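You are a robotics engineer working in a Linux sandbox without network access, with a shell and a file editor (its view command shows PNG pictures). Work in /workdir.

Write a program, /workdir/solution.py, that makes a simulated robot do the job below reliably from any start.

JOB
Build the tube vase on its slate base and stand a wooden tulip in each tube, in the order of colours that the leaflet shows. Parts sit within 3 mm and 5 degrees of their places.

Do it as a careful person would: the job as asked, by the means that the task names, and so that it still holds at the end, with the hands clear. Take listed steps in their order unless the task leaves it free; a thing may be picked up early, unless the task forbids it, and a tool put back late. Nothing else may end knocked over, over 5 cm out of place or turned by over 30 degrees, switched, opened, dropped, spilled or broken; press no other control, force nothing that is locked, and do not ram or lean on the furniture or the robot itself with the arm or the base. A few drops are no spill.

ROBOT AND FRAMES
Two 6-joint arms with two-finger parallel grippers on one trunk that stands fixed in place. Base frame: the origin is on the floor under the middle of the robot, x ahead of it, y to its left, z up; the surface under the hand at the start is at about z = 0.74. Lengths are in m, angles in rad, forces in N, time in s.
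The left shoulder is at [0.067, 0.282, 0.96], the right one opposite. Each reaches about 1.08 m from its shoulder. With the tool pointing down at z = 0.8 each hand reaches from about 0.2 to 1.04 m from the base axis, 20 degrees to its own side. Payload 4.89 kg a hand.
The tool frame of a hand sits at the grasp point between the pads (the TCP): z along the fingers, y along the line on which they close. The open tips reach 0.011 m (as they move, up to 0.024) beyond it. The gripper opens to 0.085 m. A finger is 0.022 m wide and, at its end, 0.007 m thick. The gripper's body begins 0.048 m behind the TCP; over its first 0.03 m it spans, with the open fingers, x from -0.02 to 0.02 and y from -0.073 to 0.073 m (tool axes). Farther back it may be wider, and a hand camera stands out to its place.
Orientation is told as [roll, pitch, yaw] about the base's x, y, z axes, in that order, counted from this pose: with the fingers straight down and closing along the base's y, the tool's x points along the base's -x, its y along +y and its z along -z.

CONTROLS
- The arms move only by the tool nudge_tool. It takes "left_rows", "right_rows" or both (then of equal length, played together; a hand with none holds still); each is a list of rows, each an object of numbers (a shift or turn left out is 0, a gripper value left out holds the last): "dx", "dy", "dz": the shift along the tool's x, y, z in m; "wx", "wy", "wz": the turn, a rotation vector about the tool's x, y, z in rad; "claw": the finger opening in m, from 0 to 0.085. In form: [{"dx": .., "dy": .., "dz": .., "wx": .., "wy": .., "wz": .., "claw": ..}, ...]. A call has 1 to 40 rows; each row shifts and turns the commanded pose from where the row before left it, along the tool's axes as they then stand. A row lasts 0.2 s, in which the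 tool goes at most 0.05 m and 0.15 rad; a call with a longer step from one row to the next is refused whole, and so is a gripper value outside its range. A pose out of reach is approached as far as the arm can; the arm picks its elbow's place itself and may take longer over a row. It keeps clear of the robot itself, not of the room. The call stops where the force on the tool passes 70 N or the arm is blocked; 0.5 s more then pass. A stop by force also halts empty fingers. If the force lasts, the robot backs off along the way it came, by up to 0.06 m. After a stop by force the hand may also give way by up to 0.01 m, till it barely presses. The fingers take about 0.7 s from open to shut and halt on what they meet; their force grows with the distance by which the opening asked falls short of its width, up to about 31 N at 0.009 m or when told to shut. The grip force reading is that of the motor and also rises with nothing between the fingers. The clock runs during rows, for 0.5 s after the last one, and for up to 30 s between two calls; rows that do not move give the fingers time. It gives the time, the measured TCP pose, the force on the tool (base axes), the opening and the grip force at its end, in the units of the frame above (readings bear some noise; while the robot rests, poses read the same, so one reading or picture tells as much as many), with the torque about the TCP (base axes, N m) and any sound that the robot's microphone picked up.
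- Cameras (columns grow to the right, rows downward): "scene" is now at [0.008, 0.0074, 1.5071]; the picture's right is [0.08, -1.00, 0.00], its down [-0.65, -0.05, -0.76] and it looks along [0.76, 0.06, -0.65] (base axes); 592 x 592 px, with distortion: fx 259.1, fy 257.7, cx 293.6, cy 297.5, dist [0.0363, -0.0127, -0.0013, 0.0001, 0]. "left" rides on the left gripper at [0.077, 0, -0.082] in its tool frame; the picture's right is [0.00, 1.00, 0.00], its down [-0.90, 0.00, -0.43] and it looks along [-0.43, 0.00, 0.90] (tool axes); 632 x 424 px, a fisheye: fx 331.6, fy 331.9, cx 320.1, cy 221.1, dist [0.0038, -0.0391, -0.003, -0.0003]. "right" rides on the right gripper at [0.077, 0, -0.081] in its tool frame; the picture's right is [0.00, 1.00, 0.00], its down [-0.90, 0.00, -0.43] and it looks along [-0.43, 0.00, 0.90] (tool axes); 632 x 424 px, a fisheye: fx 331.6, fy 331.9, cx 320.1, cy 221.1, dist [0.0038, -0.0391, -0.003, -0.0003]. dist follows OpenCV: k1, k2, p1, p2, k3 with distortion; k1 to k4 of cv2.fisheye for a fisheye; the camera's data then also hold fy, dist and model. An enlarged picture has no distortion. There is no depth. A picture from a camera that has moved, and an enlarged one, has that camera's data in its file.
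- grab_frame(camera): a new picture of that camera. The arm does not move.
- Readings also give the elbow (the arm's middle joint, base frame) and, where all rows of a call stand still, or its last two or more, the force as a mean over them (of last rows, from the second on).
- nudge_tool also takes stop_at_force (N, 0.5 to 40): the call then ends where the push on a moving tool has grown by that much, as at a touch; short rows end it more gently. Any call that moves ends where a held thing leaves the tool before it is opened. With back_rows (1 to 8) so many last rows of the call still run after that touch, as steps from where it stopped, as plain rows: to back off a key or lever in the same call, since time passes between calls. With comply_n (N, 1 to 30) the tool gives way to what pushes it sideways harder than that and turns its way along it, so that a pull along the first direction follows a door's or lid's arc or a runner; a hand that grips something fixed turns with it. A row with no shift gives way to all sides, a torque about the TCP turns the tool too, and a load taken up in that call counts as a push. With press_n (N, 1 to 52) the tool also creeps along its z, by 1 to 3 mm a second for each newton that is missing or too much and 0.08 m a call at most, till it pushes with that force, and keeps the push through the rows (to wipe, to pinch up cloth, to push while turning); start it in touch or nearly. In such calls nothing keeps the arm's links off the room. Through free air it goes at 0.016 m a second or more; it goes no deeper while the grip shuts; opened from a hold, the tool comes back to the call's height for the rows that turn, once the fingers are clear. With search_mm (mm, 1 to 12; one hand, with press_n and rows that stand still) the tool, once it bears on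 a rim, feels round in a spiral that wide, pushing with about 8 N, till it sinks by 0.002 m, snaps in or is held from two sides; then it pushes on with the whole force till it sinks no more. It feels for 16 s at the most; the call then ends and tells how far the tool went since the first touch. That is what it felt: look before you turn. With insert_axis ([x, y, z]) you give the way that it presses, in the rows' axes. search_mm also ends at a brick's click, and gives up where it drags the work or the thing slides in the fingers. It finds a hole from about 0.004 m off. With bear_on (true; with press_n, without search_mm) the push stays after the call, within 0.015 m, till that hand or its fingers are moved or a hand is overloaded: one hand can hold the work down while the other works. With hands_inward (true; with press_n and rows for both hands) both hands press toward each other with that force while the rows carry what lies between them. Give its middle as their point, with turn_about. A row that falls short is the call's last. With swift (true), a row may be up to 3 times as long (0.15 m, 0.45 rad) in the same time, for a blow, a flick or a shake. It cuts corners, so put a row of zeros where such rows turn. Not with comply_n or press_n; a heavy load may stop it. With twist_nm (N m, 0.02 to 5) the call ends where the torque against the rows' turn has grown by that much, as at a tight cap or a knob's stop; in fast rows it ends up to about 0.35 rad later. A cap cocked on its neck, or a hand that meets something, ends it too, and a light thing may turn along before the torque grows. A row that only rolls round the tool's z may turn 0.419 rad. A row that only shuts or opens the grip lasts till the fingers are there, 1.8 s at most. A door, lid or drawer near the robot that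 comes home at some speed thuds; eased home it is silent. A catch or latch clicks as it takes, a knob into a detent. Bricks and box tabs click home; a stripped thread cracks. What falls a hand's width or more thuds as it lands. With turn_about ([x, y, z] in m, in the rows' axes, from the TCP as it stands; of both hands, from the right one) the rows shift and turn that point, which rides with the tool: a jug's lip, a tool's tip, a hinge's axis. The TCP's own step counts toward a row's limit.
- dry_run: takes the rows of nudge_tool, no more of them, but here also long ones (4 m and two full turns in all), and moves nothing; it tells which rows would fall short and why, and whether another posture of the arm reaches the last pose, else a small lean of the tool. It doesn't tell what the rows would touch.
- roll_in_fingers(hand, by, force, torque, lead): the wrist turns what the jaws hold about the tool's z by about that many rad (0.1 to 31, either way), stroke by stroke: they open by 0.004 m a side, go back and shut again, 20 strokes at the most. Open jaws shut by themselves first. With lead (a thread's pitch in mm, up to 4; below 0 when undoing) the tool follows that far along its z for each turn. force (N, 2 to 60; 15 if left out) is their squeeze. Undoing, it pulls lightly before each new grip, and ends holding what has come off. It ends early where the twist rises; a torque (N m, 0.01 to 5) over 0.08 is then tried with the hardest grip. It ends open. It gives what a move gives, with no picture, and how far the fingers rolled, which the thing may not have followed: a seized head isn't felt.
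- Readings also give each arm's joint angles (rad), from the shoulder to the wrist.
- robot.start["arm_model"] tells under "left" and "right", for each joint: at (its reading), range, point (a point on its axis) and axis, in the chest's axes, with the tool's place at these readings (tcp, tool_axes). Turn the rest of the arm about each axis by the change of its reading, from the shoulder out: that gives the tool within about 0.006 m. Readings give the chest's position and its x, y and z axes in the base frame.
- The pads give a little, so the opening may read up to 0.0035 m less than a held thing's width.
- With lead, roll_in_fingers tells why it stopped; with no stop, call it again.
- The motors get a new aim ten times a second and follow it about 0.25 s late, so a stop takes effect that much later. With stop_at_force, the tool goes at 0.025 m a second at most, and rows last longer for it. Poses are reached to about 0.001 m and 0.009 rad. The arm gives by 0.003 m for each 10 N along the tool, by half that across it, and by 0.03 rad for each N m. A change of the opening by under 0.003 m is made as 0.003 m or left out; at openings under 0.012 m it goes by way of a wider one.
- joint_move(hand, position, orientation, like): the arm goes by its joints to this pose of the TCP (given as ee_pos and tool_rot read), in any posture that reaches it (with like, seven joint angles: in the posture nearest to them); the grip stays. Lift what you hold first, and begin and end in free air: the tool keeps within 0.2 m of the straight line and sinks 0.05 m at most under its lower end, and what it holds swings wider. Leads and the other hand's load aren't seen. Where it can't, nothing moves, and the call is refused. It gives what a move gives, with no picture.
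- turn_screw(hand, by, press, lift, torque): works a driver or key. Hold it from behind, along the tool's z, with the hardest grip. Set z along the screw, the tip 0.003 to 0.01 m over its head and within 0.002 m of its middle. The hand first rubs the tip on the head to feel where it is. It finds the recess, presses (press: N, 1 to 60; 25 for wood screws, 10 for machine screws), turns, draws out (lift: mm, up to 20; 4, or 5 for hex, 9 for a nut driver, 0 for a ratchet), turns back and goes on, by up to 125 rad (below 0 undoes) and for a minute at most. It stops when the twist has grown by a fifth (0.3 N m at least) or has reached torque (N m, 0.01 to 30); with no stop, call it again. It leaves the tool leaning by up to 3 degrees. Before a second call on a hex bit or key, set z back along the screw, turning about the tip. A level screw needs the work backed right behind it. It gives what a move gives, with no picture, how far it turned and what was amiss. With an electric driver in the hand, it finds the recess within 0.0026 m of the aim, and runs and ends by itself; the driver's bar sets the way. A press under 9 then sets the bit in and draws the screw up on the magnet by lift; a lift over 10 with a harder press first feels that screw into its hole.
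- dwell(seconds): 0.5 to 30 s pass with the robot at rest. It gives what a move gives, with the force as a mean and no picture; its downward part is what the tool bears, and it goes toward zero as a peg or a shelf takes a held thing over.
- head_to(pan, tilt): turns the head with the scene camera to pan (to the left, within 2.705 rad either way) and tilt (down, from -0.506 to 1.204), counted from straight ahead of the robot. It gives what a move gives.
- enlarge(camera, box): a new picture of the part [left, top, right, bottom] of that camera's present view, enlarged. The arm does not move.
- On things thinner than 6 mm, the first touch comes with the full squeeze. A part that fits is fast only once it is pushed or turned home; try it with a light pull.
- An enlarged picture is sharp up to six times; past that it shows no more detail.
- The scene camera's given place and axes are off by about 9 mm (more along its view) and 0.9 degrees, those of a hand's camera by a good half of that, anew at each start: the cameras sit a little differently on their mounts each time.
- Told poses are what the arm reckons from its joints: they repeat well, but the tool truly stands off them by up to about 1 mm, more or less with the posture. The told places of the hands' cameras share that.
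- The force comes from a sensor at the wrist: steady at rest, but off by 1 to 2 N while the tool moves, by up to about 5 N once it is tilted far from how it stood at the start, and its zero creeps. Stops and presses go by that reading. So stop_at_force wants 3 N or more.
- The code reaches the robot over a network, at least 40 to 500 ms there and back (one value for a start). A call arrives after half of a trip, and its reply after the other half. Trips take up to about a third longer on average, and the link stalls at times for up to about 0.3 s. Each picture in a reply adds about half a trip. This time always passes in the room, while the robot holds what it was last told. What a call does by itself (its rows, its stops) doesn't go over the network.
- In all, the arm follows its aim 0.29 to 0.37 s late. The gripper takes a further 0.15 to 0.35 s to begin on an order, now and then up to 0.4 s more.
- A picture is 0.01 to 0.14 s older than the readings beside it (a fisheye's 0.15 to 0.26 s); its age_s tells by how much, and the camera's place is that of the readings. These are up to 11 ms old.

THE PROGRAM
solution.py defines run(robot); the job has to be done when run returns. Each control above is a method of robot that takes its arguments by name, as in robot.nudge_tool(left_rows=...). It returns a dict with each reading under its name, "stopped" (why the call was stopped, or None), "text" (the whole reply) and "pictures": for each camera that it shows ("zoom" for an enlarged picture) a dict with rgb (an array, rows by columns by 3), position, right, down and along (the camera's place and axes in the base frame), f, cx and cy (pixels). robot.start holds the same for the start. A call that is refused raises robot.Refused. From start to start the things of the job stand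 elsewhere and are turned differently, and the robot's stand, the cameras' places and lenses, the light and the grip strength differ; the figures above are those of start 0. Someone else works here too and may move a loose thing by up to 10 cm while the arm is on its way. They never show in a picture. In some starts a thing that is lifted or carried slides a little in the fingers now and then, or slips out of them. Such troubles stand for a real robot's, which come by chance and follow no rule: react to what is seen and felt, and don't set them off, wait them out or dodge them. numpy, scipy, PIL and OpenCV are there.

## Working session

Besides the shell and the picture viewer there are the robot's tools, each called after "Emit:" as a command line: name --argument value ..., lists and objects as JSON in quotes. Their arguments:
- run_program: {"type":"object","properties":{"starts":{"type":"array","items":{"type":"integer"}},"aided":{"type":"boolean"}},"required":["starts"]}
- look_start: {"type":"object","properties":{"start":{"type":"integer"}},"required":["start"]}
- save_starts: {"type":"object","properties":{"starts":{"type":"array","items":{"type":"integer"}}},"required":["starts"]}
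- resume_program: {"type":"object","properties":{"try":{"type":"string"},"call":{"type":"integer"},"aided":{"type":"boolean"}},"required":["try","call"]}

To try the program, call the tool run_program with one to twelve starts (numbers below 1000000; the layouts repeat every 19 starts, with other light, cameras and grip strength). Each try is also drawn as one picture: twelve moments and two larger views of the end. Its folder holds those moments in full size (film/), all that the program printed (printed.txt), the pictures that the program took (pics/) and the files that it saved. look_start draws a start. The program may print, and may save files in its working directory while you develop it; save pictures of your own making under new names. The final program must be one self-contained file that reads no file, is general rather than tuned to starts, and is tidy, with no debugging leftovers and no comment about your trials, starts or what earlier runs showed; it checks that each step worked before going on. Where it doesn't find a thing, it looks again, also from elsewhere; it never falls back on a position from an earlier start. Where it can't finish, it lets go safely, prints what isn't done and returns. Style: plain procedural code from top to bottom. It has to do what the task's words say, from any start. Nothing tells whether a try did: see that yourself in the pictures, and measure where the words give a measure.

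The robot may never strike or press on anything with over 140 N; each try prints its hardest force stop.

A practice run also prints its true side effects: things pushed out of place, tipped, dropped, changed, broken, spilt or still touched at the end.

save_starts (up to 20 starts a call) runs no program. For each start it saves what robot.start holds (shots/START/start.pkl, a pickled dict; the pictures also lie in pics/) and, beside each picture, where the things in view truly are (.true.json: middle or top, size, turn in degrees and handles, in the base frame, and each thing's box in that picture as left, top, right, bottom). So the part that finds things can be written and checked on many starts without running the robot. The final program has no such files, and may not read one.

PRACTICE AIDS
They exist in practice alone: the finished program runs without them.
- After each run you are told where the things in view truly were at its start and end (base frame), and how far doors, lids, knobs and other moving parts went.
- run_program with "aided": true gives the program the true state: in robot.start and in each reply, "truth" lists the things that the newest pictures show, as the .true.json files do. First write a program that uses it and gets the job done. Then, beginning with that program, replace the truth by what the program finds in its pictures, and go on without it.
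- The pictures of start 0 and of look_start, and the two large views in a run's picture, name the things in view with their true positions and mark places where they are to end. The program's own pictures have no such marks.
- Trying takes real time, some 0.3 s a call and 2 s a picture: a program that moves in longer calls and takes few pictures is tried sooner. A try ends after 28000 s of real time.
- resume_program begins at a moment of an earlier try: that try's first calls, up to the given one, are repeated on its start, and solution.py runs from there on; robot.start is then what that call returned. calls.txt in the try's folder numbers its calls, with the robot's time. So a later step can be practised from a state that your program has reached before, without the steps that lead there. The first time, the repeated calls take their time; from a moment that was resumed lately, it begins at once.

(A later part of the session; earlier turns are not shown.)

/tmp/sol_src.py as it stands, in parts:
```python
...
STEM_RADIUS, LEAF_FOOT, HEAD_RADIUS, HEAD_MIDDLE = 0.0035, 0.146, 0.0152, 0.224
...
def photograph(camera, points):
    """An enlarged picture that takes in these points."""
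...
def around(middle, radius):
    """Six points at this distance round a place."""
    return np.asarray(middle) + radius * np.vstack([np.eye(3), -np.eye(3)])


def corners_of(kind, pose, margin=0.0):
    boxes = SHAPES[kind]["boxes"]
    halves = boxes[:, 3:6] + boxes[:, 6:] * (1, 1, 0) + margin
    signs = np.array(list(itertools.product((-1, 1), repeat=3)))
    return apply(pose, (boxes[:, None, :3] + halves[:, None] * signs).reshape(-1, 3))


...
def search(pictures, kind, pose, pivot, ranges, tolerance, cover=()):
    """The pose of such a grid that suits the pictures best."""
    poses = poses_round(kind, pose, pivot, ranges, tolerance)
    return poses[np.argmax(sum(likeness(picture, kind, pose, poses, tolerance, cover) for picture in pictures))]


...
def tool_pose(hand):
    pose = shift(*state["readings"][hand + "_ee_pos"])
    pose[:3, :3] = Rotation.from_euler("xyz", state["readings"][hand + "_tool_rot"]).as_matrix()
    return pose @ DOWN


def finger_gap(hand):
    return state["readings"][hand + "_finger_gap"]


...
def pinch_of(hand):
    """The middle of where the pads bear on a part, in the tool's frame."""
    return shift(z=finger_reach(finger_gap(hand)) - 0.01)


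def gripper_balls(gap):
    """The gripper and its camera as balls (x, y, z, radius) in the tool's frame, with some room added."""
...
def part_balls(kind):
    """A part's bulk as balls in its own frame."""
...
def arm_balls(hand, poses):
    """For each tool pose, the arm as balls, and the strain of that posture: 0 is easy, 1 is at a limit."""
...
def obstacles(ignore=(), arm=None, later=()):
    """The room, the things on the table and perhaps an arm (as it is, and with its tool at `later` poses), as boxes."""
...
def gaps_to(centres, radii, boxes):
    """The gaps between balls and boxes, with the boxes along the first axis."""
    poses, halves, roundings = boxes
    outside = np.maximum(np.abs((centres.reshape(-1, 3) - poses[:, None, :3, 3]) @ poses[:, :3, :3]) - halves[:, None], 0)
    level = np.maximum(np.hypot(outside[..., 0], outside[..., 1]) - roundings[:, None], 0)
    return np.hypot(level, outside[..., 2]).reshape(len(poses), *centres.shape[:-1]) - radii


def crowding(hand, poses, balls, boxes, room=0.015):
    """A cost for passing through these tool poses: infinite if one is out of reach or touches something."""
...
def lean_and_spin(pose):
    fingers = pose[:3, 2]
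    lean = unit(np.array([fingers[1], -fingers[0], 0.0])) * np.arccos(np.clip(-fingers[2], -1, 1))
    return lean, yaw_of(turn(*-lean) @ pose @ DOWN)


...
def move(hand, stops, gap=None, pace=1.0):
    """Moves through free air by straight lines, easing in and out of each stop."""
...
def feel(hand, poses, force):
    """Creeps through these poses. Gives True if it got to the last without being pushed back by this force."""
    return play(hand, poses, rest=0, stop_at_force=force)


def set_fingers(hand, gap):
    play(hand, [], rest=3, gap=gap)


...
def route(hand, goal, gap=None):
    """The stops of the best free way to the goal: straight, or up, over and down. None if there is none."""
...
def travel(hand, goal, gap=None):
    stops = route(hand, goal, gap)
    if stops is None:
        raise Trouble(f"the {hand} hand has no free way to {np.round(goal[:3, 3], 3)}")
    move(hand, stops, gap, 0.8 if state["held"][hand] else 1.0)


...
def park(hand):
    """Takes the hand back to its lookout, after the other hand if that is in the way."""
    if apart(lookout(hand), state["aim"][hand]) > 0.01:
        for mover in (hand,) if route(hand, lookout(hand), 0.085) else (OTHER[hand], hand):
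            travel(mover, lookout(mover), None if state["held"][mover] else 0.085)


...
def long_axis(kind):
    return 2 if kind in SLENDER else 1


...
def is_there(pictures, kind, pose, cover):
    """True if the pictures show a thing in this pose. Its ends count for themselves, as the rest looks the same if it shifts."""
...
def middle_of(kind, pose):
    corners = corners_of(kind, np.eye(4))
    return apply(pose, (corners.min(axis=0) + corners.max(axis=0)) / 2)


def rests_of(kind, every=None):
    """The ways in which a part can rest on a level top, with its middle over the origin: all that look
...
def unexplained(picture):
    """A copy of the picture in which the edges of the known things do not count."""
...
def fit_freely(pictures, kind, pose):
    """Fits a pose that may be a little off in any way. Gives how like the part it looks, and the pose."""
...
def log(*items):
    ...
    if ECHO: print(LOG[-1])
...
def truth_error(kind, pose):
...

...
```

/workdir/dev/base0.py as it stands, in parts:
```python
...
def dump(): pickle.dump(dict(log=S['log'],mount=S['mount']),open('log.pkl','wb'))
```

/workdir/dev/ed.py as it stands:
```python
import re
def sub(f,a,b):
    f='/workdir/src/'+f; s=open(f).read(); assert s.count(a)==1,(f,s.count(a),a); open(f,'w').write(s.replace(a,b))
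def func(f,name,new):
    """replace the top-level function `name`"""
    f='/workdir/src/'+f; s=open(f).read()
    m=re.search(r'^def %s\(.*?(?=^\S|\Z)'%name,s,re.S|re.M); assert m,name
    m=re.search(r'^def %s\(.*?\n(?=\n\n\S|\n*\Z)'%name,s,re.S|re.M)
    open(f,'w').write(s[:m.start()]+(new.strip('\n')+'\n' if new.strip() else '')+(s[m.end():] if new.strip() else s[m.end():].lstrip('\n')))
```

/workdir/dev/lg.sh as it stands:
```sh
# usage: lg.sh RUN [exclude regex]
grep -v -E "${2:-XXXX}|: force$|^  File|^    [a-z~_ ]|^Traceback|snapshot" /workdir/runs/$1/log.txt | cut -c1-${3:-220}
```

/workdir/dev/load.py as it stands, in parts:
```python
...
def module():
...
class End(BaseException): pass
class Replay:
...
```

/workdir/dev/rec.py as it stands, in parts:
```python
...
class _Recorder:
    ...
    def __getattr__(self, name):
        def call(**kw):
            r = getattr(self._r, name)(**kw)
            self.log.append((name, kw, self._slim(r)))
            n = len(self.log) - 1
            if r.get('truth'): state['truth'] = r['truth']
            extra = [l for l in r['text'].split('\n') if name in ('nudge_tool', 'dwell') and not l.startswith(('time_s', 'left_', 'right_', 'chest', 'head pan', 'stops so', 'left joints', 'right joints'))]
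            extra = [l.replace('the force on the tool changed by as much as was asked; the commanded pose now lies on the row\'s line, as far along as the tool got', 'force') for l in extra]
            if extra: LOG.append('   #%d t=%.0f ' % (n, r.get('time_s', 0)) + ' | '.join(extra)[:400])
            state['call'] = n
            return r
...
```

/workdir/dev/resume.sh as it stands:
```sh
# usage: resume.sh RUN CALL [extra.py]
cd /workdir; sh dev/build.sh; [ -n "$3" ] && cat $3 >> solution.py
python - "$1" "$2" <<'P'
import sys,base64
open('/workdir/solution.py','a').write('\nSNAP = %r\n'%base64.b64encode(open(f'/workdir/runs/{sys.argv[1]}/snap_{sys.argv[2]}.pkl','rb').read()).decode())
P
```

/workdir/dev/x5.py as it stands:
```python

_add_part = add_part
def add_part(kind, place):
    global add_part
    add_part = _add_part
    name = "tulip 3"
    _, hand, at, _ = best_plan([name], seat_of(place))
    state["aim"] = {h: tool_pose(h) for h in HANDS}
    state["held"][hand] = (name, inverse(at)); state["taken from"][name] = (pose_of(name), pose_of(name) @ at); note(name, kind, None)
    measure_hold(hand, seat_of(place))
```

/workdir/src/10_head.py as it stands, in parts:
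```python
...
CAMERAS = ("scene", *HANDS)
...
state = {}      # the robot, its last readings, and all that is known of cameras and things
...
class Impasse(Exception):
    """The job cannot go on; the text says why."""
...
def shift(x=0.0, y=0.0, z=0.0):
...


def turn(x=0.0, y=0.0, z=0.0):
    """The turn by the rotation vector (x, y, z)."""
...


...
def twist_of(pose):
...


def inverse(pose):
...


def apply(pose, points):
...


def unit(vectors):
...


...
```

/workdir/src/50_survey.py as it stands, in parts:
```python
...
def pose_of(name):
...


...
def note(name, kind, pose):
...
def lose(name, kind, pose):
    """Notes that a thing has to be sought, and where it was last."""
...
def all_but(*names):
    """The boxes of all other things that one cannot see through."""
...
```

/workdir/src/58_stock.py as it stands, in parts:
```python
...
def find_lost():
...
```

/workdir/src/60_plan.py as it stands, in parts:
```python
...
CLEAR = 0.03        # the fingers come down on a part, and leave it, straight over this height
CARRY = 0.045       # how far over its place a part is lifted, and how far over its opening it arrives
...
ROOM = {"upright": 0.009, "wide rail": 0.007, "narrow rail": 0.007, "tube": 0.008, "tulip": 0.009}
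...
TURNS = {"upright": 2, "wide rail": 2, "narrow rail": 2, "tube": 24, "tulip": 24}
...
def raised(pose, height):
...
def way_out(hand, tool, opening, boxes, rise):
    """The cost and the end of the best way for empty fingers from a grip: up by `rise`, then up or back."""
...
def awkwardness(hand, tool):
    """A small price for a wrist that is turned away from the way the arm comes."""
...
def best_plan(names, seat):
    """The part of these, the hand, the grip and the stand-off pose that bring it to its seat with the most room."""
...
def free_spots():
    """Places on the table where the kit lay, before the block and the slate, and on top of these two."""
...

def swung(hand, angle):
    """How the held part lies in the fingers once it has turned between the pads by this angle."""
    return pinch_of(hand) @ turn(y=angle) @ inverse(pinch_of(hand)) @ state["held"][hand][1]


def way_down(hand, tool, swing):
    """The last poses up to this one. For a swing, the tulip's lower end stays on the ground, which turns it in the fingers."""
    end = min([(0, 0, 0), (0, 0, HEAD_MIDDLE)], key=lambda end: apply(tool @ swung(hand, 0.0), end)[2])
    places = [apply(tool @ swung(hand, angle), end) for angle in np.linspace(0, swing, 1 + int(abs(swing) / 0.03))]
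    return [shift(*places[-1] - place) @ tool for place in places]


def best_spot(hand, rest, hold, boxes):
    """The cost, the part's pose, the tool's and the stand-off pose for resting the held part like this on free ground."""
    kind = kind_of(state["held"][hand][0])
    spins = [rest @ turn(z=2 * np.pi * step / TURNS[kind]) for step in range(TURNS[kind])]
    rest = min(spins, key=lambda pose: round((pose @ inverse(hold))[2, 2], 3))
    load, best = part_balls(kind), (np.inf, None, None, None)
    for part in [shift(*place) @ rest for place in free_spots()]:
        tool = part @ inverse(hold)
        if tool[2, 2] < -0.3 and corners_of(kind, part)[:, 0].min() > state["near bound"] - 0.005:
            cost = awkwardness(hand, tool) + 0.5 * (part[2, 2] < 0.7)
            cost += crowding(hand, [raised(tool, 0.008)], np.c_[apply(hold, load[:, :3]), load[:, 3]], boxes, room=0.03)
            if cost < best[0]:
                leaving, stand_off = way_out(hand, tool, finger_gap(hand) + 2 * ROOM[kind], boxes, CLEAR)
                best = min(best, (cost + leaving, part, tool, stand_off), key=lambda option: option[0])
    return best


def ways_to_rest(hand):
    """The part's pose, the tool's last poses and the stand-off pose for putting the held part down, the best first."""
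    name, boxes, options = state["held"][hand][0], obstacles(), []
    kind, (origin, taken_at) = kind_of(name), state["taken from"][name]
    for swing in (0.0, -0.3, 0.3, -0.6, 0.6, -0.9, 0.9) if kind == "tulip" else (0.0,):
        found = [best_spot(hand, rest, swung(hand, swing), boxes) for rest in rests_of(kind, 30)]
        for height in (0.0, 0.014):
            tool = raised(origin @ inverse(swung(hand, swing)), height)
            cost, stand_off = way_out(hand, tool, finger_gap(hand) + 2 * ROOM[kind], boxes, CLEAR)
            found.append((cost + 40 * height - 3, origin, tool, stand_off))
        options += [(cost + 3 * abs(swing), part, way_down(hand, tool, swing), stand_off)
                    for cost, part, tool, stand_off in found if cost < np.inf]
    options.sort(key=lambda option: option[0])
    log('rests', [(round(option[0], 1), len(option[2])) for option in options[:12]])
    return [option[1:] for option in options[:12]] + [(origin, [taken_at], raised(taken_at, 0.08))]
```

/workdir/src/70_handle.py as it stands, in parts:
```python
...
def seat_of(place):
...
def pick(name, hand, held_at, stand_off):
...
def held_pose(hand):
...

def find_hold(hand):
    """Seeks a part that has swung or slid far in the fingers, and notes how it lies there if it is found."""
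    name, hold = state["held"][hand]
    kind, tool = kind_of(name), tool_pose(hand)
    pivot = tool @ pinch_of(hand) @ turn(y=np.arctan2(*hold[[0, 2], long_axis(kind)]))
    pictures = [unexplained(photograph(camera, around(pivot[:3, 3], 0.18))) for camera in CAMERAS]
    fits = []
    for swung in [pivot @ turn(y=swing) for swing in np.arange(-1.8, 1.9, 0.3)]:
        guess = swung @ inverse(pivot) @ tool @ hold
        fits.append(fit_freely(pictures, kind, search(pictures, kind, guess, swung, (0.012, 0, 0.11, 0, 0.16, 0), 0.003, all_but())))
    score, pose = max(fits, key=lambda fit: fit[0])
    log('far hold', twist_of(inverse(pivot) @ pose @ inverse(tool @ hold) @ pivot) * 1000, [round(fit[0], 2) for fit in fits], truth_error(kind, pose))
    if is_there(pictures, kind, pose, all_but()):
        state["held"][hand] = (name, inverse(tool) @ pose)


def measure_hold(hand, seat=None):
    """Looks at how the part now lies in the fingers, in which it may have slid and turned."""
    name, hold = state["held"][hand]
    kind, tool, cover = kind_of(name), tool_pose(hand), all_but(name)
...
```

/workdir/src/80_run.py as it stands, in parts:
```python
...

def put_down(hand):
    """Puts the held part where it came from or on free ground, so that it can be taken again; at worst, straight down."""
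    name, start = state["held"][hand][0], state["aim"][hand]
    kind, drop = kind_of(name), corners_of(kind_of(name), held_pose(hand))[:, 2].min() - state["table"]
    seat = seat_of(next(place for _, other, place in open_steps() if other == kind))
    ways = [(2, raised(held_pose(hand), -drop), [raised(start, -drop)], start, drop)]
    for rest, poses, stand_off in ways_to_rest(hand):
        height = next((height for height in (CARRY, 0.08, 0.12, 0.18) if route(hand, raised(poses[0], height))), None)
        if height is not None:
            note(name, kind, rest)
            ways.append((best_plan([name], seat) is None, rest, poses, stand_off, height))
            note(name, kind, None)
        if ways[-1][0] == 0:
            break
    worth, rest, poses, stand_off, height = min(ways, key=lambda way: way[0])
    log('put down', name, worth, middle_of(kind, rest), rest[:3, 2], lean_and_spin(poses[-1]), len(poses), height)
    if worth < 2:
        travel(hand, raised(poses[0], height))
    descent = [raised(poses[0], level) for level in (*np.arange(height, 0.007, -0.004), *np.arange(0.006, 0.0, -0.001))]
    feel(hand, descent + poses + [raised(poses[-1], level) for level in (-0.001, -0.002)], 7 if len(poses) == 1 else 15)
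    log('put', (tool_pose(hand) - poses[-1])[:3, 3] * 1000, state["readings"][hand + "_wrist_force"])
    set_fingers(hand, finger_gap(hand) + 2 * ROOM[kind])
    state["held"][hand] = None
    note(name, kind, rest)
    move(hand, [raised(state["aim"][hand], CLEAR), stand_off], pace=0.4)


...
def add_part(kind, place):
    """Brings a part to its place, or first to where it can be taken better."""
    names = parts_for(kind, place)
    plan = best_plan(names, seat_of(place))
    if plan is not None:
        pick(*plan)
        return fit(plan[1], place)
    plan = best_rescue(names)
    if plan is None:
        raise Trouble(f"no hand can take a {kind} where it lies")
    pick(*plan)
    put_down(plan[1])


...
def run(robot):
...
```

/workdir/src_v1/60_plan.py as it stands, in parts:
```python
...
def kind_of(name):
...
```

```bash
cd /workdir; sh dev/lg.sh 020_start0 "side|there" 200 | head -60
```

```text
#1 plan 0.7296 (tulip 3 left) ([-0.0025 0.2213 0] 0.01132)
#3 hold tulip 3 [8.78 1.2 16.01 0.1809 -247.3 0.1782] [-0.0248 0.0247] E(-50.8 9.3 -46.2 tilt 72) E(-39.7 8.7 -29.7 tilt 72)
#6 far hold [69.46 2.354 40.85 -7.636 1254 5.008] [0.24 0.14 0.09 0.01 0.05 0.01 0 0.05 0.04 0.23 0.24 0.11 0.06] E(8.5 1.8 0.4 tilt 72)
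#6 TROUBLE the tulip 3 does not lie in the fingers as it should
#10 rests [[5.5 31]]
#10 plan 0.7296 (tulip 3 left) ([-0.0025 0.2213 0] 0.01132)
#10 put down tulip 3 False [0.7098 0.2187 0.7685] [0.9999 0.0113 -0.0005] ([-0.0025 0.2213 0] 0.01132) 1 0.18
#12 put [1.283 1.181 153.8] [-0.7 -0.4 -0.8]
   #13 t=902 heard: thud, thud
#18 spot slate [-0.0968 0.7676 0.4281 -0.0099 -0.0176 -0.3382] E(-1.1 1.8 0.2 tilt 0)
#21 seated tulip 5 [-1.01 -1.983 1.275] 3.464 E(0.3 2.0 -0.2 tilt 3)
#24 seated tulip 2 [-2.506 -7.416 1.483] 5.269 E(-0.5 2.2 0.7 tilt 4)
#27 seated tulip 4 [0.0412 -3.339 0.2325] 3.712 E(-0.6 2.0 -0.3 tilt 3)
#30 spot tulip 1 [0.6078 0.117 0.0261 0 -0.001 11.93] E(-1.0 2.6 -0.6 tilt 90)
#33 spot tulip 3 [-0.4947 -1.558 0.0038 -0 0.0009 7.407] E(63.3 -13.7 -6.5 tilt 96)
#38 leads tulip ((0.31 E(-1.2 2.0 0.8 tilt 96)) (0.31 E(-1.2 2.0 0.8 tilt 96)) (0.31 E(-1.2 2.0 0.8 tilt 96)) (0.23 E(-48.8 4.7 6.3 tilt 96)) (0.23 E(-49.1 4.7 6.3 tilt 96)) (0.23 E(-49.0 4.7 6.3 tilt
#44 examined tulip [0.6452 0.233 0.7758] [0.9912 -0.0687 -0.1135] 0.2802 E(-0.8 2.0 0.8 tilt 96)
#46 plan 0.799 (tulip 3 left) ([0.0511 0.6325 0] -0.06751)
#48 spot tulip 3 [1.24 0.134 0.0023 0 -0.0014 -2.923] E(0.5 2.0 0.8 tilt 96)
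#53 spot tulip 3 [0.2313 -0.2458 0.0024 -0 0.0001 -0.3419] E(0.7 1.7 0.8 tilt 96)
#59 gap 0.0079 30.8 [-0.7 0.3 -1.9]
#63 hold tulip 3 [-0.7829 -0.0614 -0.0329 0.0474 -2.829 0.2608] [1.099 0.956] E(-0.8 0.4 0.7 tilt 96) E(-1.6 0.4 0.7 tilt 96)
#63 place 0.4222 ([-0.6616 -0.8038 0] -0.6891)
#67 hold tulip 3 [0.0308 0.4723 1.363 -0.6356 36.27 0.0495] [1.319 1.145] E(0.0 1.4 -1.4 tilt 3) E(0.0 2.0 -0.1 tilt 3)
#68 watch 1.217 [0.7665 -0.1238 1.053] ([0.7833 -0.6216 0] 1.107e-17)
#71 hold tulip 3 [0.308 0.7085 0.6894 1.076 12.14 0.0032] [0.8501 0.7392] E(-0.5 0.9 -0.3 tilt 0) E(0.1 1.3 0.3 tilt 0)
#73 vase [-0.3175 -1.145 -0.0981 -0.0428 -0.0398 0.0675] E(-1.3 0.6 0.1 tilt 0)
#75 hold tulip 3 [0.9818 0.0707 2.594 1.054 -2.161 0.005] [0.8168 0.7102] E(1.0 2.1 0.4 tilt 0) E(1.8 1.5 3.0 tilt 0)
#80 lowered [0.4976 0.2523] [1.196 -0.2185 6.942] [1.8 -1.1 1.2] False
#82 hold tulip 3 [-0.7728 -0.7312 -1.006 -0.1457 -1.321 -0.0126] [0.5619 0.4886] E(1.5 1.8 3.6 tilt 0) E(0.5 1.7 2.6 tilt 0)
#82 misfit 1.154 -0.2209 0.005879
#87 seated tulip 3 [1.52 -1.376 1.696] 2.824 E(1.4 2.1 1.2 tilt 3)
#87 plan 0.5434 (tulip 1 left) ([-0.0055 0.2206 0] 0.02493)
#90 spot tulip 1 [-0.1924 -0.2442 0.0043 -0 -0.0017 0.1642] E(-1.2 2.3 -0.6 tilt 90)
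#95 spot tulip 1 [-1.091 -0.0879 0.0049 0 -0.0009 0.8808] E(-2.2 2.2 -0.6 tilt 90)
#101 gap 0.0077 30.8 [0 -0.3 -0.9]
#105 hold tulip 1 [-0.3265 0.5212 0.6953 0.0076 6.761 0.6201] [1.163 1.011] E(-2.7 0.5 0.2 tilt 90) E(-3.1 1.0 0.9 tilt 90)
#105 place 0.4978 ([-0.8629 -1.048 0] -0.6894)
#106 watch 1.253 [0.7216 -0.134 1.066] ([0.7833 -0.6216 0] 1.107e-17)
#109 hold tulip 1 [-0.3854 0.2435 4.392 0.2069 -0.5281 -0.0015] [0.7706 0.6581] E(1.0 0.8 -2.6 tilt 0) E(0.9 1.2 1.8 tilt 0)
#111 vase [-0.0342 0.2304 -0.0763 -0.0379 -0.0189 -0.5282] E(-1.4 0.9 0.1 tilt 0)
#113 hold tulip 1 [0.6305 0.1256 1.945 0.3986 -5.407 0.0008] [0.7327 0.6371] E(-0.3 1.4 1.9 tilt 0) E(0.3 1.1 3.9 tilt 0)
#118 lowered [0.5498 0.7508] [1.903 -0.985 7.545] [2.8 -1.8 0.8] False
#120 hold tulip 1 [-1.132 0.0692 -2.057 -0.1987 4.859 -0.0027] [0.4925 0.4283] E(0.9 1.2 3.5 tilt 0) E(0.1 2.0 1.4 tilt 0)
#120 misfit 2.633 -0.9407 0.008696
#125 seated tulip 1 [4.795 0.4063 1.822] 2.098 E(1.5 2.9 1.3 tilt 3)
#132 spot slate [0.3866 0.6237 0.2572 -0.0514 0.0022 0.4475] E(-1.0 1.5 0.3 tilt 0)
#135 seated tulip 1 [6.528 -1.867 1.572] 2.822 E(2.2 2.9 1.2 tilt 3)
#138 seated tulip 3 [1.798 -1.856 0.8292] 2.856 E(1.9 2.7 0.5 tilt 4)
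#141 seated tulip 5 [6.227 -1.597 1.638] 2.552 E(2.2 2.0 0.3 tilt 3)
#144 seated tulip 2 [2.452 -7.178 1.249] 4.88 E(1.3 2.5 0.6 tilt 4)
#147 seated tulip 4 [0.0706 -3.709 0.2653] 3.783 E(-0.5 1.5 -0.1 tilt 3)
```

```bash
cd /workdir/dev && cat > g5.py <<'E'
from load import *
import base64
m=module(); exec(open('x5.py').read(),m.__dict__)
m.SNAP=base64.b64encode(open('/workdir/runs/018_start0/snap_496.pkl','rb').read())
def pd(hand):
    S=m.state; pickle.dump({k:v for k,v in S.items() if k not in('robot','lens')},open('/tmp/swung.pkl','wb')); raise End()
m.put_down=pd
try: m.run(Replay('020_start0'))
except End as e: print(e)
E
OMP_NUM_THREADS=1 timeout 570 python g5.py | cut -c1-200; cat > g6.py <<'E'
from load import *
m=module(); S=m.state; S.update(pickle.load(open('/tmp/swung.pkl','rb'))); hand='left'
np.set_printoptions(precision=3,suppress=True)
hold=S['held'][hand][1]; print(hold); print('pinch in part',m.apply(m.inverse(hold),m.pinch_of(hand)[:3,3]))
origin,at=S['taken from']['tulip 3']; boxes=m.obstacles()
for sw in (-0.9,-0.6,0.6,0.9,1.2):
    for h in (0,0.014,0.028):
        tool=m.raised(origin@m.inverse(m.swung(hand,sw)),h)
        print(sw,h,tool[:3,3],m.lean_and_spin(tool)[0],m.way_out(hand,tool,0.026,boxes,0.03)[0], m.gaps_to(m.apply(tool,m.gripper_balls(.026)[:,:3]),m.gripper_balls(.026)[:,3],boxes).min())
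for rest,poses,so in m.ways_to_rest(hand):
    print(m.middle_of('tulip',rest),rest[:3,2],poses[0][:3,3],m.lean_and_spin(poses[0]),len(poses),[m.route(hand,m.raised(poses[0],h)) is not None for h in (0.045,0.08,0.12,0.18)],m.arm_balls(hand,np.array([m.raised(poses[0],h) for h in (0,0.045,0.12)]))[1])
E
OMP_NUM_THREADS=1 timeout 570 python g6.py
```

```text
#496 snapshot
#496 plan 0.7296 (tulip 3 left) ([-0.0025 0.2213 0] 0.01132)
#496   side [-0.076 0.3517 -0.3219] 0.7454
#496 hold tulip 3 [8.78 1.2 16.01 0.1809 -247.3 0.1782] [-0.0248 0.0247] T? T?
#496    there tulip -0.1042 [0.08 0.01 0 0.32] [49 108 0 104]
#496 far hold [69.46 2.354 40.85 -7.636 1254 5.008] [0.24 0.14 0.09 0.01 0.05 0.01 0 0.05 0.04 0.23 0.24 0.11 0.06] T?
#496    there tulip 0.1185 [0.08 0.19 0.29 0.74] [23 181 127 170]
#496 TROUBLE the tulip 3 does not lie in the fingers as it should
Trouble: the tulip 3 does not lie in the fingers as it should.

[[-0.859 -0.005 -0.512  0.014]
 [ 0.    -1.     0.009  0.001]
 [-0.512  0.007  0.859 -0.041]
 [ 0.     0.     0.     1.   ]]
pinch in part [-0.016  0.002  0.055]
-0.9 0 [0.639 0.216 0.767] [ 0.001 -0.132  0.   ] inf -0.0048
-0.9 0.014 [0.639 0.216 0.781] [ 0.001 -0.132  0.   ] inf -0.0048
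-0.9 0.028 [0.639 0.216 0.795] [ 0.001 -0.132  0.   ] inf -0.003007976697982432
-0.6 0 [0.634 0.216 0.766] [ 0.002 -0.432  0.   ] inf -0.007519533214036202
-0.6 0.014 [0.634 0.216 0.78 ] [ 0.002 -0.432  0.   ] inf -0.0048
-0.6 0.028 [0.634 0.216 0.794] [ 0.002 -0.432  0.   ] inf -0.004553064689698826
0.6 0 [0.626 0.216 0.751] [ 0.005 -1.632  0.   ] inf -0.04742981099052014
0.6 0.014 [0.626 0.216 0.765] [ 0.005 -1.632  0.   ] inf -0.03342981099052013
0.6 0.028 [0.626 0.216 0.779] [ 0.005 -1.632  0.   ] inf -0.033
0.9 0 [0.627 0.216 0.747] [ 0.005 -1.932  0.   ] inf -0.048
0.9 0.014 [0.627 0.216 0.761] [ 0.005 -1.932  0.   ] inf -0.048
0.9 0.028 [0.627 0.216 0.775] [ 0.005 -1.932  0.   ] inf -0.048
1.2 0 [0.629 0.216 0.744] [ 0.006 -2.232  0.   ] inf -0.048
1.2 0.014 [0.629 0.216 0.758] [ 0.006 -2.232  0.   ] inf -0.048
1.2 0.028 [0.629 0.216 0.772] [ 0.006 -2.232  0.   ] inf -0.048
#496 rests [[5.5 31]]
[ 0.63  -0.065  0.752] [0.499 0.865 0.056] [ 0.621 -0.077  0.899] (array([ 1.1  , -0.623,  0.   ]), np.float64(-2.0857920649395374)) 31 [False, False, False, False] [1.019 1.019 1.019]
[0.71  0.219 0.769] [ 1.     0.011 -0.   ] [0.722 0.219 0.784] (array([-0.003,  0.221,  0.   ]), np.float64(0.011316727929933173)) 1 [False, False, False, True] [0. 0. 0.]
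```

```bash
cd /workdir/dev && cat > /tmp/e.py <<'E'
from ed import *
func('60_plan.py','swung','''
def swung(hand, angle):
    """How the held part lies in the fingers once it has turned by this angle where its axis passes the pads."""
    hold = state["held"][hand][1]
    pivot = shift(*apply(hold, (0, 0, (inverse(hold) @ pinch_of(hand))[2, 3])))
    return pivot @ turn(y=angle) @ inverse(pivot) @ hold
''')
sub('60_plan.py','for height in (0.0, 0.014):','for height in (0.0, 0.014, 0.028, 0.042) if kind == "tulip" else (0.0,):')
E
PYTHONPATH=. python /tmp/e.py; OMP_NUM_THREADS=1 timeout 570 python g6.py | tail -8; cd ..; cat >> dev/x5.py <<'E'
_open_steps = open_steps
def open_steps():
    return _open_steps()[:-1] if len(_open_steps()) > 1 else [] if state.get('call', 0) > 20 and 'x' in state else _open_steps()
open_steps = _open_steps
_fit = fit
def fit(hand, place):
    raise Impasse("test over")
E
sh dev/resume.sh 018_start0 496 dev/x5.py
```

```text
#496 rests [[-0.9 1] [-0.3 11] [0.5 21] [1.1 31] [1.4 31] [5.8 31]]
[0.71  0.219 0.769] [ 1.     0.011 -0.   ] [0.628 0.216 0.802] (array([ 0.003, -1.032,  0.   ]), np.float64(0.0025609208595299814)) 1 [True, True, True, True] [0.    0.143 0.245]
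[0.71  0.219 0.769] [ 1.     0.011 -0.   ] [0.634 0.216 0.856] (array([ 0.002, -0.732,  0.   ]), np.float64(0.002632445204955582)) 11 [True, True, True, True] [0. 0. 0.]
[0.71  0.219 0.769] [ 1.     0.011 -0.   ] [0.655 0.216 0.906] (array([ 0.002, -0.432,  0.   ]), np.float64(0.0026961320150011834)) 21 [True, True, True, True] [0. 0. 0.]
[0.71  0.219 0.769] [ 1.     0.011 -0.   ] [0.69  0.216 0.933] (array([ 0.001, -0.132,  0.   ]), np.float64(0.002755726034654195)) 31 [True, True, True, True] [0. 0. 0.]
[0.71  0.219 0.769] [ 1.     0.011 -0.   ] [0.69  0.216 0.947] (array([ 0.001, -0.132,  0.   ]), np.float64(0.002755726034654195)) 31 [True, True, True, True] [0. 0. 0.]
[ 0.63  -0.065  0.752] [0.499 0.865 0.056] [ 0.621 -0.077  0.899] (array([ 1.1  , -0.623,  0.   ]), np.float64(-2.0857920649395374)) 31 [False, False, False, False] [1.019 1.019 1.019]
[0.71  0.219 0.769] [ 1.     0.011 -0.   ] [0.722 0.219 0.784] (array([-0.003,  0.221,  0.   ]), np.float64(0.011316727929933173)) 1 [False, False, False, True] [0. 0. 0.]
```

```bash
cd /workdir/dev && cat > /tmp/e.py <<'E'
from ed import *
func('60_plan.py','swung','''
def propped(pose, angle):
    """A lying tulip's pose with its head lifted by this angle, or its foot if the angle is below zero."""
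    end = shift(*apply(pose, (0, 0, HEAD_MIDDLE if angle < 0 else 0.0)))
    return end @ turn(*angle * unit(np.cross(pose[:3, 2], (0, 0, 1)))) @ inverse(end) @ pose
''')
func('60_plan.py','way_down','')
func('60_plan.py','best_spot','''
def best_spot(hand, rest, angle, boxes):
    """The cost, the part's pose, the tool's and the stand-off pose for resting the held part like this on free ground."""
    name, hold = state["held"][hand]
    kind, load, best = kind_of(name), part_balls(kind_of(name)), (np.inf, None, None, None)
    spins = [rest @ turn(z=2 * np.pi * step / TURNS[kind]) for step in range(TURNS[kind])]
    rest = min(spins, key=lambda pose: round((propped(pose, angle) @ inverse(hold))[2, 2], 3))
    for part in [shift(*place) @ rest for place in free_spots()]:
        tool = propped(part, angle) @ inverse(hold)
        if tool[2, 2] < -0.3 and corners_of(kind, part)[:, 0].min() > state["near bound"] - 0.005:
            cost = awkwardness(hand, tool) + 0.5 * (part[2, 2] < 0.7)
            cost += crowding(hand, [raised(part @ inverse(hold), 0.008)], np.c_[apply(hold, load[:, :3]), load[:, 3]], boxes, room=0.03)
            if cost < best[0]:
                leaving, stand_off = way_out(hand, tool, finger_gap(hand) + 2 * ROOM[kind], boxes, CLEAR)
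                best = min(best, (cost + leaving, part, tool, stand_off), key=lambda option: option[0])
    return best
''')
sub('60_plan.py','crowding(hand, [raised(part @ inverse(hold), 0.008)]','crowding(hand, [raised(tool, 0.008)]')
func('60_plan.py','ways_to_rest','''
def ways_to_rest(hand):
    """The part's pose, the tool's and the stand-off pose for putting the held part down, the best first.
    A tulip that has swung in the fingers may be let go as soon as one of its ends is down."""
    (name, hold), boxes, options = state["held"][hand], obstacles(), []
    kind, (origin, taken_at) = kind_of(name), state["taken from"][name]
    for angle in (0.0, -0.15, 0.15, -0.3, 0.3, -0.6, 0.6) if kind == "tulip" else (0.0,):
        tool = propped(origin, angle) @ inverse(hold)
        cost, stand_off = way_out(hand, tool, finger_gap(hand) + 2 * ROOM[kind], boxes, CLEAR)
        found = [(cost - 3, origin, tool, stand_off)] + [best_spot(hand, rest, angle, boxes) for rest in rests_of(kind, 30)]
        options += [(cost + 3 * abs(angle), *way) for cost, *way in found if cost < np.inf]
    options.sort(key=lambda option: option[0])
    log('rests', [round(option[0], 1) for option in options[:12]])
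    return [option[1:] for option in options[:12]] + [(origin, taken_at, raised(taken_at, 0.08))]
''')
func('80_run.py','put_down','''
def put_down(hand):
    """Puts the held part where it came from or on free ground, so that it can be taken again; at worst, straight down."""
    name, start = state["held"][hand][0], state["aim"][hand]
    kind, drop = kind_of(name), corners_of(kind_of(name), held_pose(hand))[:, 2].min() - state["table"]
    seat = seat_of(next(place for _, other, place in open_steps() if other == kind))
    ways = [(2, raised(held_pose(hand), -drop), raised(start, -drop), start, drop)]
    for rest, tool, stand_off in ways_to_rest(hand):
        height = next((height for height in (CARRY, 0.08, 0.12, 0.18) if route(hand, raised(tool, height))), None)
        if height is not None:
            note(name, kind, rest)
            ways.append((best_plan([name], seat) is None, rest, tool, stand_off, height))
            note(name, kind, None)
        if ways[-1][0] == 0:
            break
    worth, rest, tool, stand_off, height = min(ways, key=lambda way: way[0])
    log('put down', name, worth, middle_of(kind, rest), rest[:3, 2], lean_and_spin(tool), height)
    if worth < 2:
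        travel(hand, raised(tool, height))
    feel(hand, [raised(tool, level) for level in (*np.arange(height, 0.007, -0.004), *np.arange(0.006, -0.003, -0.001))], 7)
    log('put', (tool_pose(hand) - tool)[:3, 3] * 1000, state["readings"][hand + "_wrist_force"])
    set_fingers(hand, finger_gap(hand) + 2 * ROOM[kind])
    state["held"][hand] = None
    note(name, kind, rest)
    move(hand, [raised(state["aim"][hand], CLEAR), stand_off], pace=0.4)
''')
E
PYTHONPATH=. python /tmp/e.py; cat > g6.py <<'E'
from load import *
m=module(); S=m.state; S.update(pickle.load(open('/tmp/swung.pkl','rb'))); hand='left'
np.set_printoptions(precision=3,suppress=True)
for rest,tool,so in m.ways_to_rest(hand):
    print(m.middle_of('tulip',rest),rest[:3,2],tool[:3,3],m.lean_and_spin(tool),[m.route(hand,m.raised(tool,h)) is not None for h in (0.045,0.08,0.12,0.18)])
E
OMP_NUM_THREADS=1 timeout 570 python g6.py | tail -8; cd ..; sh dev/resume.sh 018_start0 496 dev/x5.py
```

```text
[ 0.766 -0.315  0.784] [ 0.865 -0.499  0.056] [ 0.697 -0.277  0.825] (array([-0.401, -0.679,  0.   ]), np.float64(-0.5312780534473719)) [True, True, True, True]
[ 0.766 -0.315  0.784] [ 0.499 -0.865  0.056] [ 0.723 -0.245  0.798] (array([-0.817, -0.462,  0.   ]), np.float64(-1.0555254023805973)) [True, True, True, True]
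[ 0.766 -0.315  0.784] [ 0.499 -0.865  0.056] [ 0.725 -0.248  0.825] (array([-0.687, -0.387,  0.   ]), np.float64(-1.0548768290456707)) [True, True, True, True]
[ 0.58  -0.365  0.752] [ 0.    -0.998  0.056] [ 0.578 -0.286  0.793] (array([-0.789,  0.008,  0.   ]), np.float64(-1.5784756046439696)) [True, True, True, True]
[0.63  0.035 0.752] [0.499 0.865 0.056] [ 0.592 -0.034  0.793] (array([ 0.679, -0.401,  0.   ]), np.float64(1.039518273347525)) [True, True, True, True]
[0.63  0.035 0.752] [-0.499 -0.865  0.056] [0.668 0.104 0.793] (array([-0.679,  0.401,  0.   ]), np.float64(-2.1020743802422683)) [True, True, True, True]
[ 0.766 -0.315  0.784] [ 0.865 -0.499  0.056] [ 0.713 -0.286  0.876] (array([-0.251, -0.42 ,  0.   ]), np.float64(-0.530089111544725)) [True, True, True, True]
[0.71  0.219 0.769] [ 1.     0.011 -0.   ] [0.722 0.219 0.784] (array([-0.003,  0.221,  0.   ]), np.float64(0.011316727929933173)) [False, False, False, True]
```

Emit:
resume_program --try "018_start0" --call 513 --aided true

```text
start 0: the program ran to its end; ended at 1031 s after 85 calls; force stops 0; side effects: vase tulip yellow is still touched; picture: runs/021_start0/film.png
truly, at the start (base frame, m): slate base middle [0.812, -0.001, 0.752], turned -85.0 degrees; oak upright middle [0.733, -0.255, 0.822], turned -90.0 degrees; oak upright middle [0.733, -0.335, 0.822], turned -90.0 degrees; wide rail middle [0.582, -0.011, 0.746], turned -79.0 degrees; narrow rail middle [0.69, -0.01, 0.746], turned -91.0 degrees; glass tube middle [0.928, -0.416, 0.809], turned 147.0 degrees; wooden tulip middle [0.706, 0.317, 0.77], turned -89.0 degrees; glass tube middle [0.567, -0.292, 0.809], turned -15.0 degrees; wooden tulip middle [0.708, 0.217, 0.77], turned -89.0 degrees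; glass tube middle [0.964, -0.171, 0.809], turned 4.0 degrees; wooden tulip middle [0.704, 0.417, 0.77], turned -89.0 degrees; glass tube middle [1.011, -0.11, 0.809], turned 21.0 degrees; wooden tulip middle [0.707, 0.267, 0.77], turned -89.0 degrees; glass tube middle [0.909, -0.313, 0.809], turned 136.0 degrees; wooden tulip middle [0.705, 0.367, 0.77], turned -89.0 degrees; tulip rest middle [0.704, 0.318, 0.756], turned -89.0 degrees
truly, at the end (base frame, m): slate base middle [0.812, -0.001, 0.752], turned -85.0 degrees; oak upright middle [0.824, -0.135, 0.814], turned -85.0 degrees; oak upright middle [0.799, 0.132, 0.814], turned -85.0 degrees; wide rail middle [0.811, -0.001, 0.806], turned -85.0 degrees; narrow rail middle [0.811, -0.001, 0.866], turned -84.0 degrees; glass tube middle [0.803, 0.095, 0.827], turned -163.0 degrees; wooden tulip middle [0.706, 0.317, 0.77], turned -89.0 degrees; glass tube middle [0.821, -0.096, 0.827], turned 95.0 degrees; wooden tulip middle [0.756, -0.319, 0.822], turned -90.0 degrees; glass tube middle [0.806, 0.047, 0.827], turned 39.0 degrees; wooden tulip middle [0.814, 0.003, 0.887], turned -127.0 degrees; glass tube middle [0.816, -0.049, 0.827], turned 56.0 degrees; wooden tulip middle [0.818, -0.046, 0.886], turned -101.0 degrees; glass tube middle [0.811, 0.0, 0.827], turned -174.0 degrees; wooden tulip middle [0.821, -0.092, 0.886], turned -87.0 degrees; tube block middle [0.765, -0.315, 0.756], turned -90.0 degrees
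Trouble: the tulip 3 does not lie in the fingers as it should.
Stopped: test over.
Not done: the fourth tulip from the right, the fifth tulip from the right.
```

```bash
cd /workdir; sh dev/lg.sh 021_start0 "side|there" 200 | head -40
```

```text
#1 plan 0.7296 (tulip 3 left) ([-0.0025 0.2213 0] 0.01132)
#3 hold tulip 3 [9.637 0.9828 16.07 0.7139 -258.8 0.2343] [-0.0158 0.0401] E(-50.8 9.3 -46.2 tilt 72) E(-38.8 8.3 -29.6 tilt 72)
#6 far hold [-3.812 1.755 11.86 -10.96 -1963 -16.11] [0.23 0.13 0.1 0.02 0.03 0.01 0.05 0.06 0.04 0.12 0.23 0.01 0.06] E(-47.1 10.2 -20.4 tilt 72)
#6 TROUBLE the tulip 3 does not lie in the fingers as it should
#10 rests [1.4 1.7 1.7 1.8 1.9 1.9 1.9 1.9 2 2.1 2.5 2.5]
#10 plan 2.371 (tulip 3 right) ([-0.1575 -0.2728 0] 2.618)
#10 put down tulip 3 False [0.7656 -0.3151 0.7839] [-0.8647 0.4992 0.0558] ([-0.3631 -0.6588 0] -0.5089) 0.045
#12 put [-1.264 1.173 -2.327] [0.6 -1 1.1]
#18 spot slate [-0.0794 0.7588 0.473 -0.0311 -0.0119 -0.0302] E(-1.0 1.8 0.3 tilt 0)
#21 seated tulip 5 [-0.3907 -1.63 1.455] 3.269 E(0.4 2.2 0.0 tilt 3)
#24 seated tulip 2 [1.413 -6.631 1.435] 4.736 E(1.0 2.8 0.8 tilt 4)
#27 seated tulip 4 [0.1012 -4.081 0.194] 3.871 E(-0.5 1.6 -0.3 tilt 3)
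#30 spot tulip 1 [0.4999 0.2902 0.0124 0 -0.0074 15.04] E(-1.1 2.8 -0.6 tilt 90)
#33 spot tulip 3 [0.3894 -2.841 -0.019 0.0002 0.0041 -16.27] E(-42.1 26.9 0.8 tilt 104)
#38 leads tulip ((0.35 E(1.8 1.5 -0.7 tilt 104)) (0.32 E(10.9 -4.2 -3.7 tilt 104)) (0.22 E(-4.1 6.9 -6.4 tilt 104)) (0.22 E(-39.6 24.1 11.1 tilt 104)) (0.21 E(-43.9 26.5 12.5 tilt 104)) (0.21 E(-39.1 
#45 examined tulip [0.81 -0.3373 0.7835] [0.8491 -0.4725 -0.236] 0.3053 E(1.0 1.7 0.5 tilt 104)
#47 plan inf None None
#47 rescue 0.06912
#49 spot tulip 3 [-0.8186 0.2294 0.0039 0 -0.0017 1.73] E(0.4 2.3 0.5 tilt 104)
#54 spot tulip 3 [-0.107 0.0956 -0.0098 0 0.0047 -0.041] E(0.4 2.4 0.5 tilt 104)
#60 gap 0.0077 31.1 [-0.1 -0.2 1.1]
#64 hold tulip 3 [0.6088 1.397 -1.189 0.3916 16.19 1.321] [1.011 0.8792] E(-1.1 1.0 0.7 tilt 104) E(-0.0 2.1 -1.0 tilt 104)
#64 rests [-3 -2.6 -2.6 -2.1 -1.7 -1.2 1.1 1.1 1.1 1.2 1.2 1.2]
#64 plan inf None None
#64 plan inf None None
#64 plan inf None None
#64 plan inf None None
#64 plan inf None None
#64 plan inf None None
#64 plan 1.12 (tulip 3 right) ([-0 0.315 0] -1.006e-16)
#64 put down tulip 3 False [0.7656 -0.3151 0.7839] [0.9984 -0 0.0558] ([-0.0001 -0.2252 0] -0.001354) 0.045
#66 put [0.1554 0.3443 -1.92] [0.4 -0.4 0.2]
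#68 plan 1.12 (tulip 3 right) ([-0 0.315 0] -1.006e-16)
#70 spot tulip 3 [-12.22 -3.146 0.0057 -0.0001 -0.0019 20.43] E(-3.6 2.3 7.9 tilt 90)
#75 spot tulip 3 [-5.601 0.0698 0.0042 0 -0.0004 -1.631] E(-9.2 2.2 7.9 tilt 90)
#81 gap 0.0079 30.5 [0.5 0.3 0.8]
#85 hold tulip 3 [9.014 1.694 -8.755 0.1659 64.02 -1.065] [0.6053 0.9356] E(-8.8 1.3 7.2 tilt 90) E(0.1 3.1 -0.9 tilt 90)
```

```bash
cd /workdir/dev && cat > /tmp/e.py <<'E'
from ed import *
func('70_handle.py','find_hold','''
def find_hold(hand):
    """Seeks a part that has swung or slid far in the fingers, and notes how it lies there if it is found."""
    name, hold = state["held"][hand]
    kind, tool = kind_of(name), tool_pose(hand)
    pivot = tool @ pinch_of(hand) @ turn(y=np.arctan2(*hold[[0, 2], long_axis(kind)]))
    pictures = [unexplained(photograph(camera, around(pivot[:3, 3], 0.18))) for camera in CAMERAS]
    body, fits = np.array([ball for ball in gripper_balls(finger_gap(hand)) if ball[2] < -0.05]), [(-1.0, tool @ hold)]
    for swung in [pivot @ turn(y=swing) for swing in np.arange(-1.8, 1.9, 0.3)]:
        guess = swung @ inverse(pivot) @ tool @ hold
        score, pose = fit_freely(pictures, kind, search(pictures, kind, guess, swung, (0.012, 0, 0.11, 0, 0.16, 0), 0.003, all_but()))
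        inside = apply(inverse(tool) @ pose, part_balls(kind)[:, None, :3])
        if (np.linalg.norm(inside - body[:, :3], axis=2) > 0.7 * body[:, 3]).all():
            fits.append((score, pose))
    score, pose = max(fits, key=lambda fit: fit[0])
    log('far hold', twist_of(inverse(pivot) @ pose @ inverse(tool @ hold) @ pivot) * 1000, [round(fit[0], 2) for fit in fits], truth_error(kind, pose))
    if is_there(pictures, kind, pose, all_but()):
        state["held"][hand] = (name, inverse(tool) @ pose)
''')
sub('80_run.py','''    pick(*plan)
    put_down(plan[1])
''','''    name, hand = plan[:2]
    pick(*plan)
    put_down(hand)
    park(hand)
    lose(name, kind, pose_of(name))
    find_lost()
''')
E
PYTHONPATH=. python /tmp/e.py; sed -i "s/020_start0/021_start0/" g5.py; OMP_NUM_THREADS=1 timeout 570 python g5.py | cut -c1-200 | grep -A1 "far hold"; python - <<'E'
s=open('/workdir/dev/rec.py').read()
s=s.replace("            n = len(self.log) - 1\n","            n = len(self.log) - 1\n            if n > 1500: raise RuntimeError('too many calls')\n")
open('/workdir/dev/rec.py','w').write(s)
E
cd ..; rm -rf runs/019_start0/pics runs/019_start39/pics; sh dev/build.sh
```

```text
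#496 far hold [-3.812 1.755 11.86 -10.96 -1963 -16.11] [-1 0.23 0.02 0.03 0.01 0.05 0.06 0.04 0.12 0.23 0.01] T?
#496    there tulip 0.09531 [0.15 0.17 0.14 0.85] [114 139 67 152]
```

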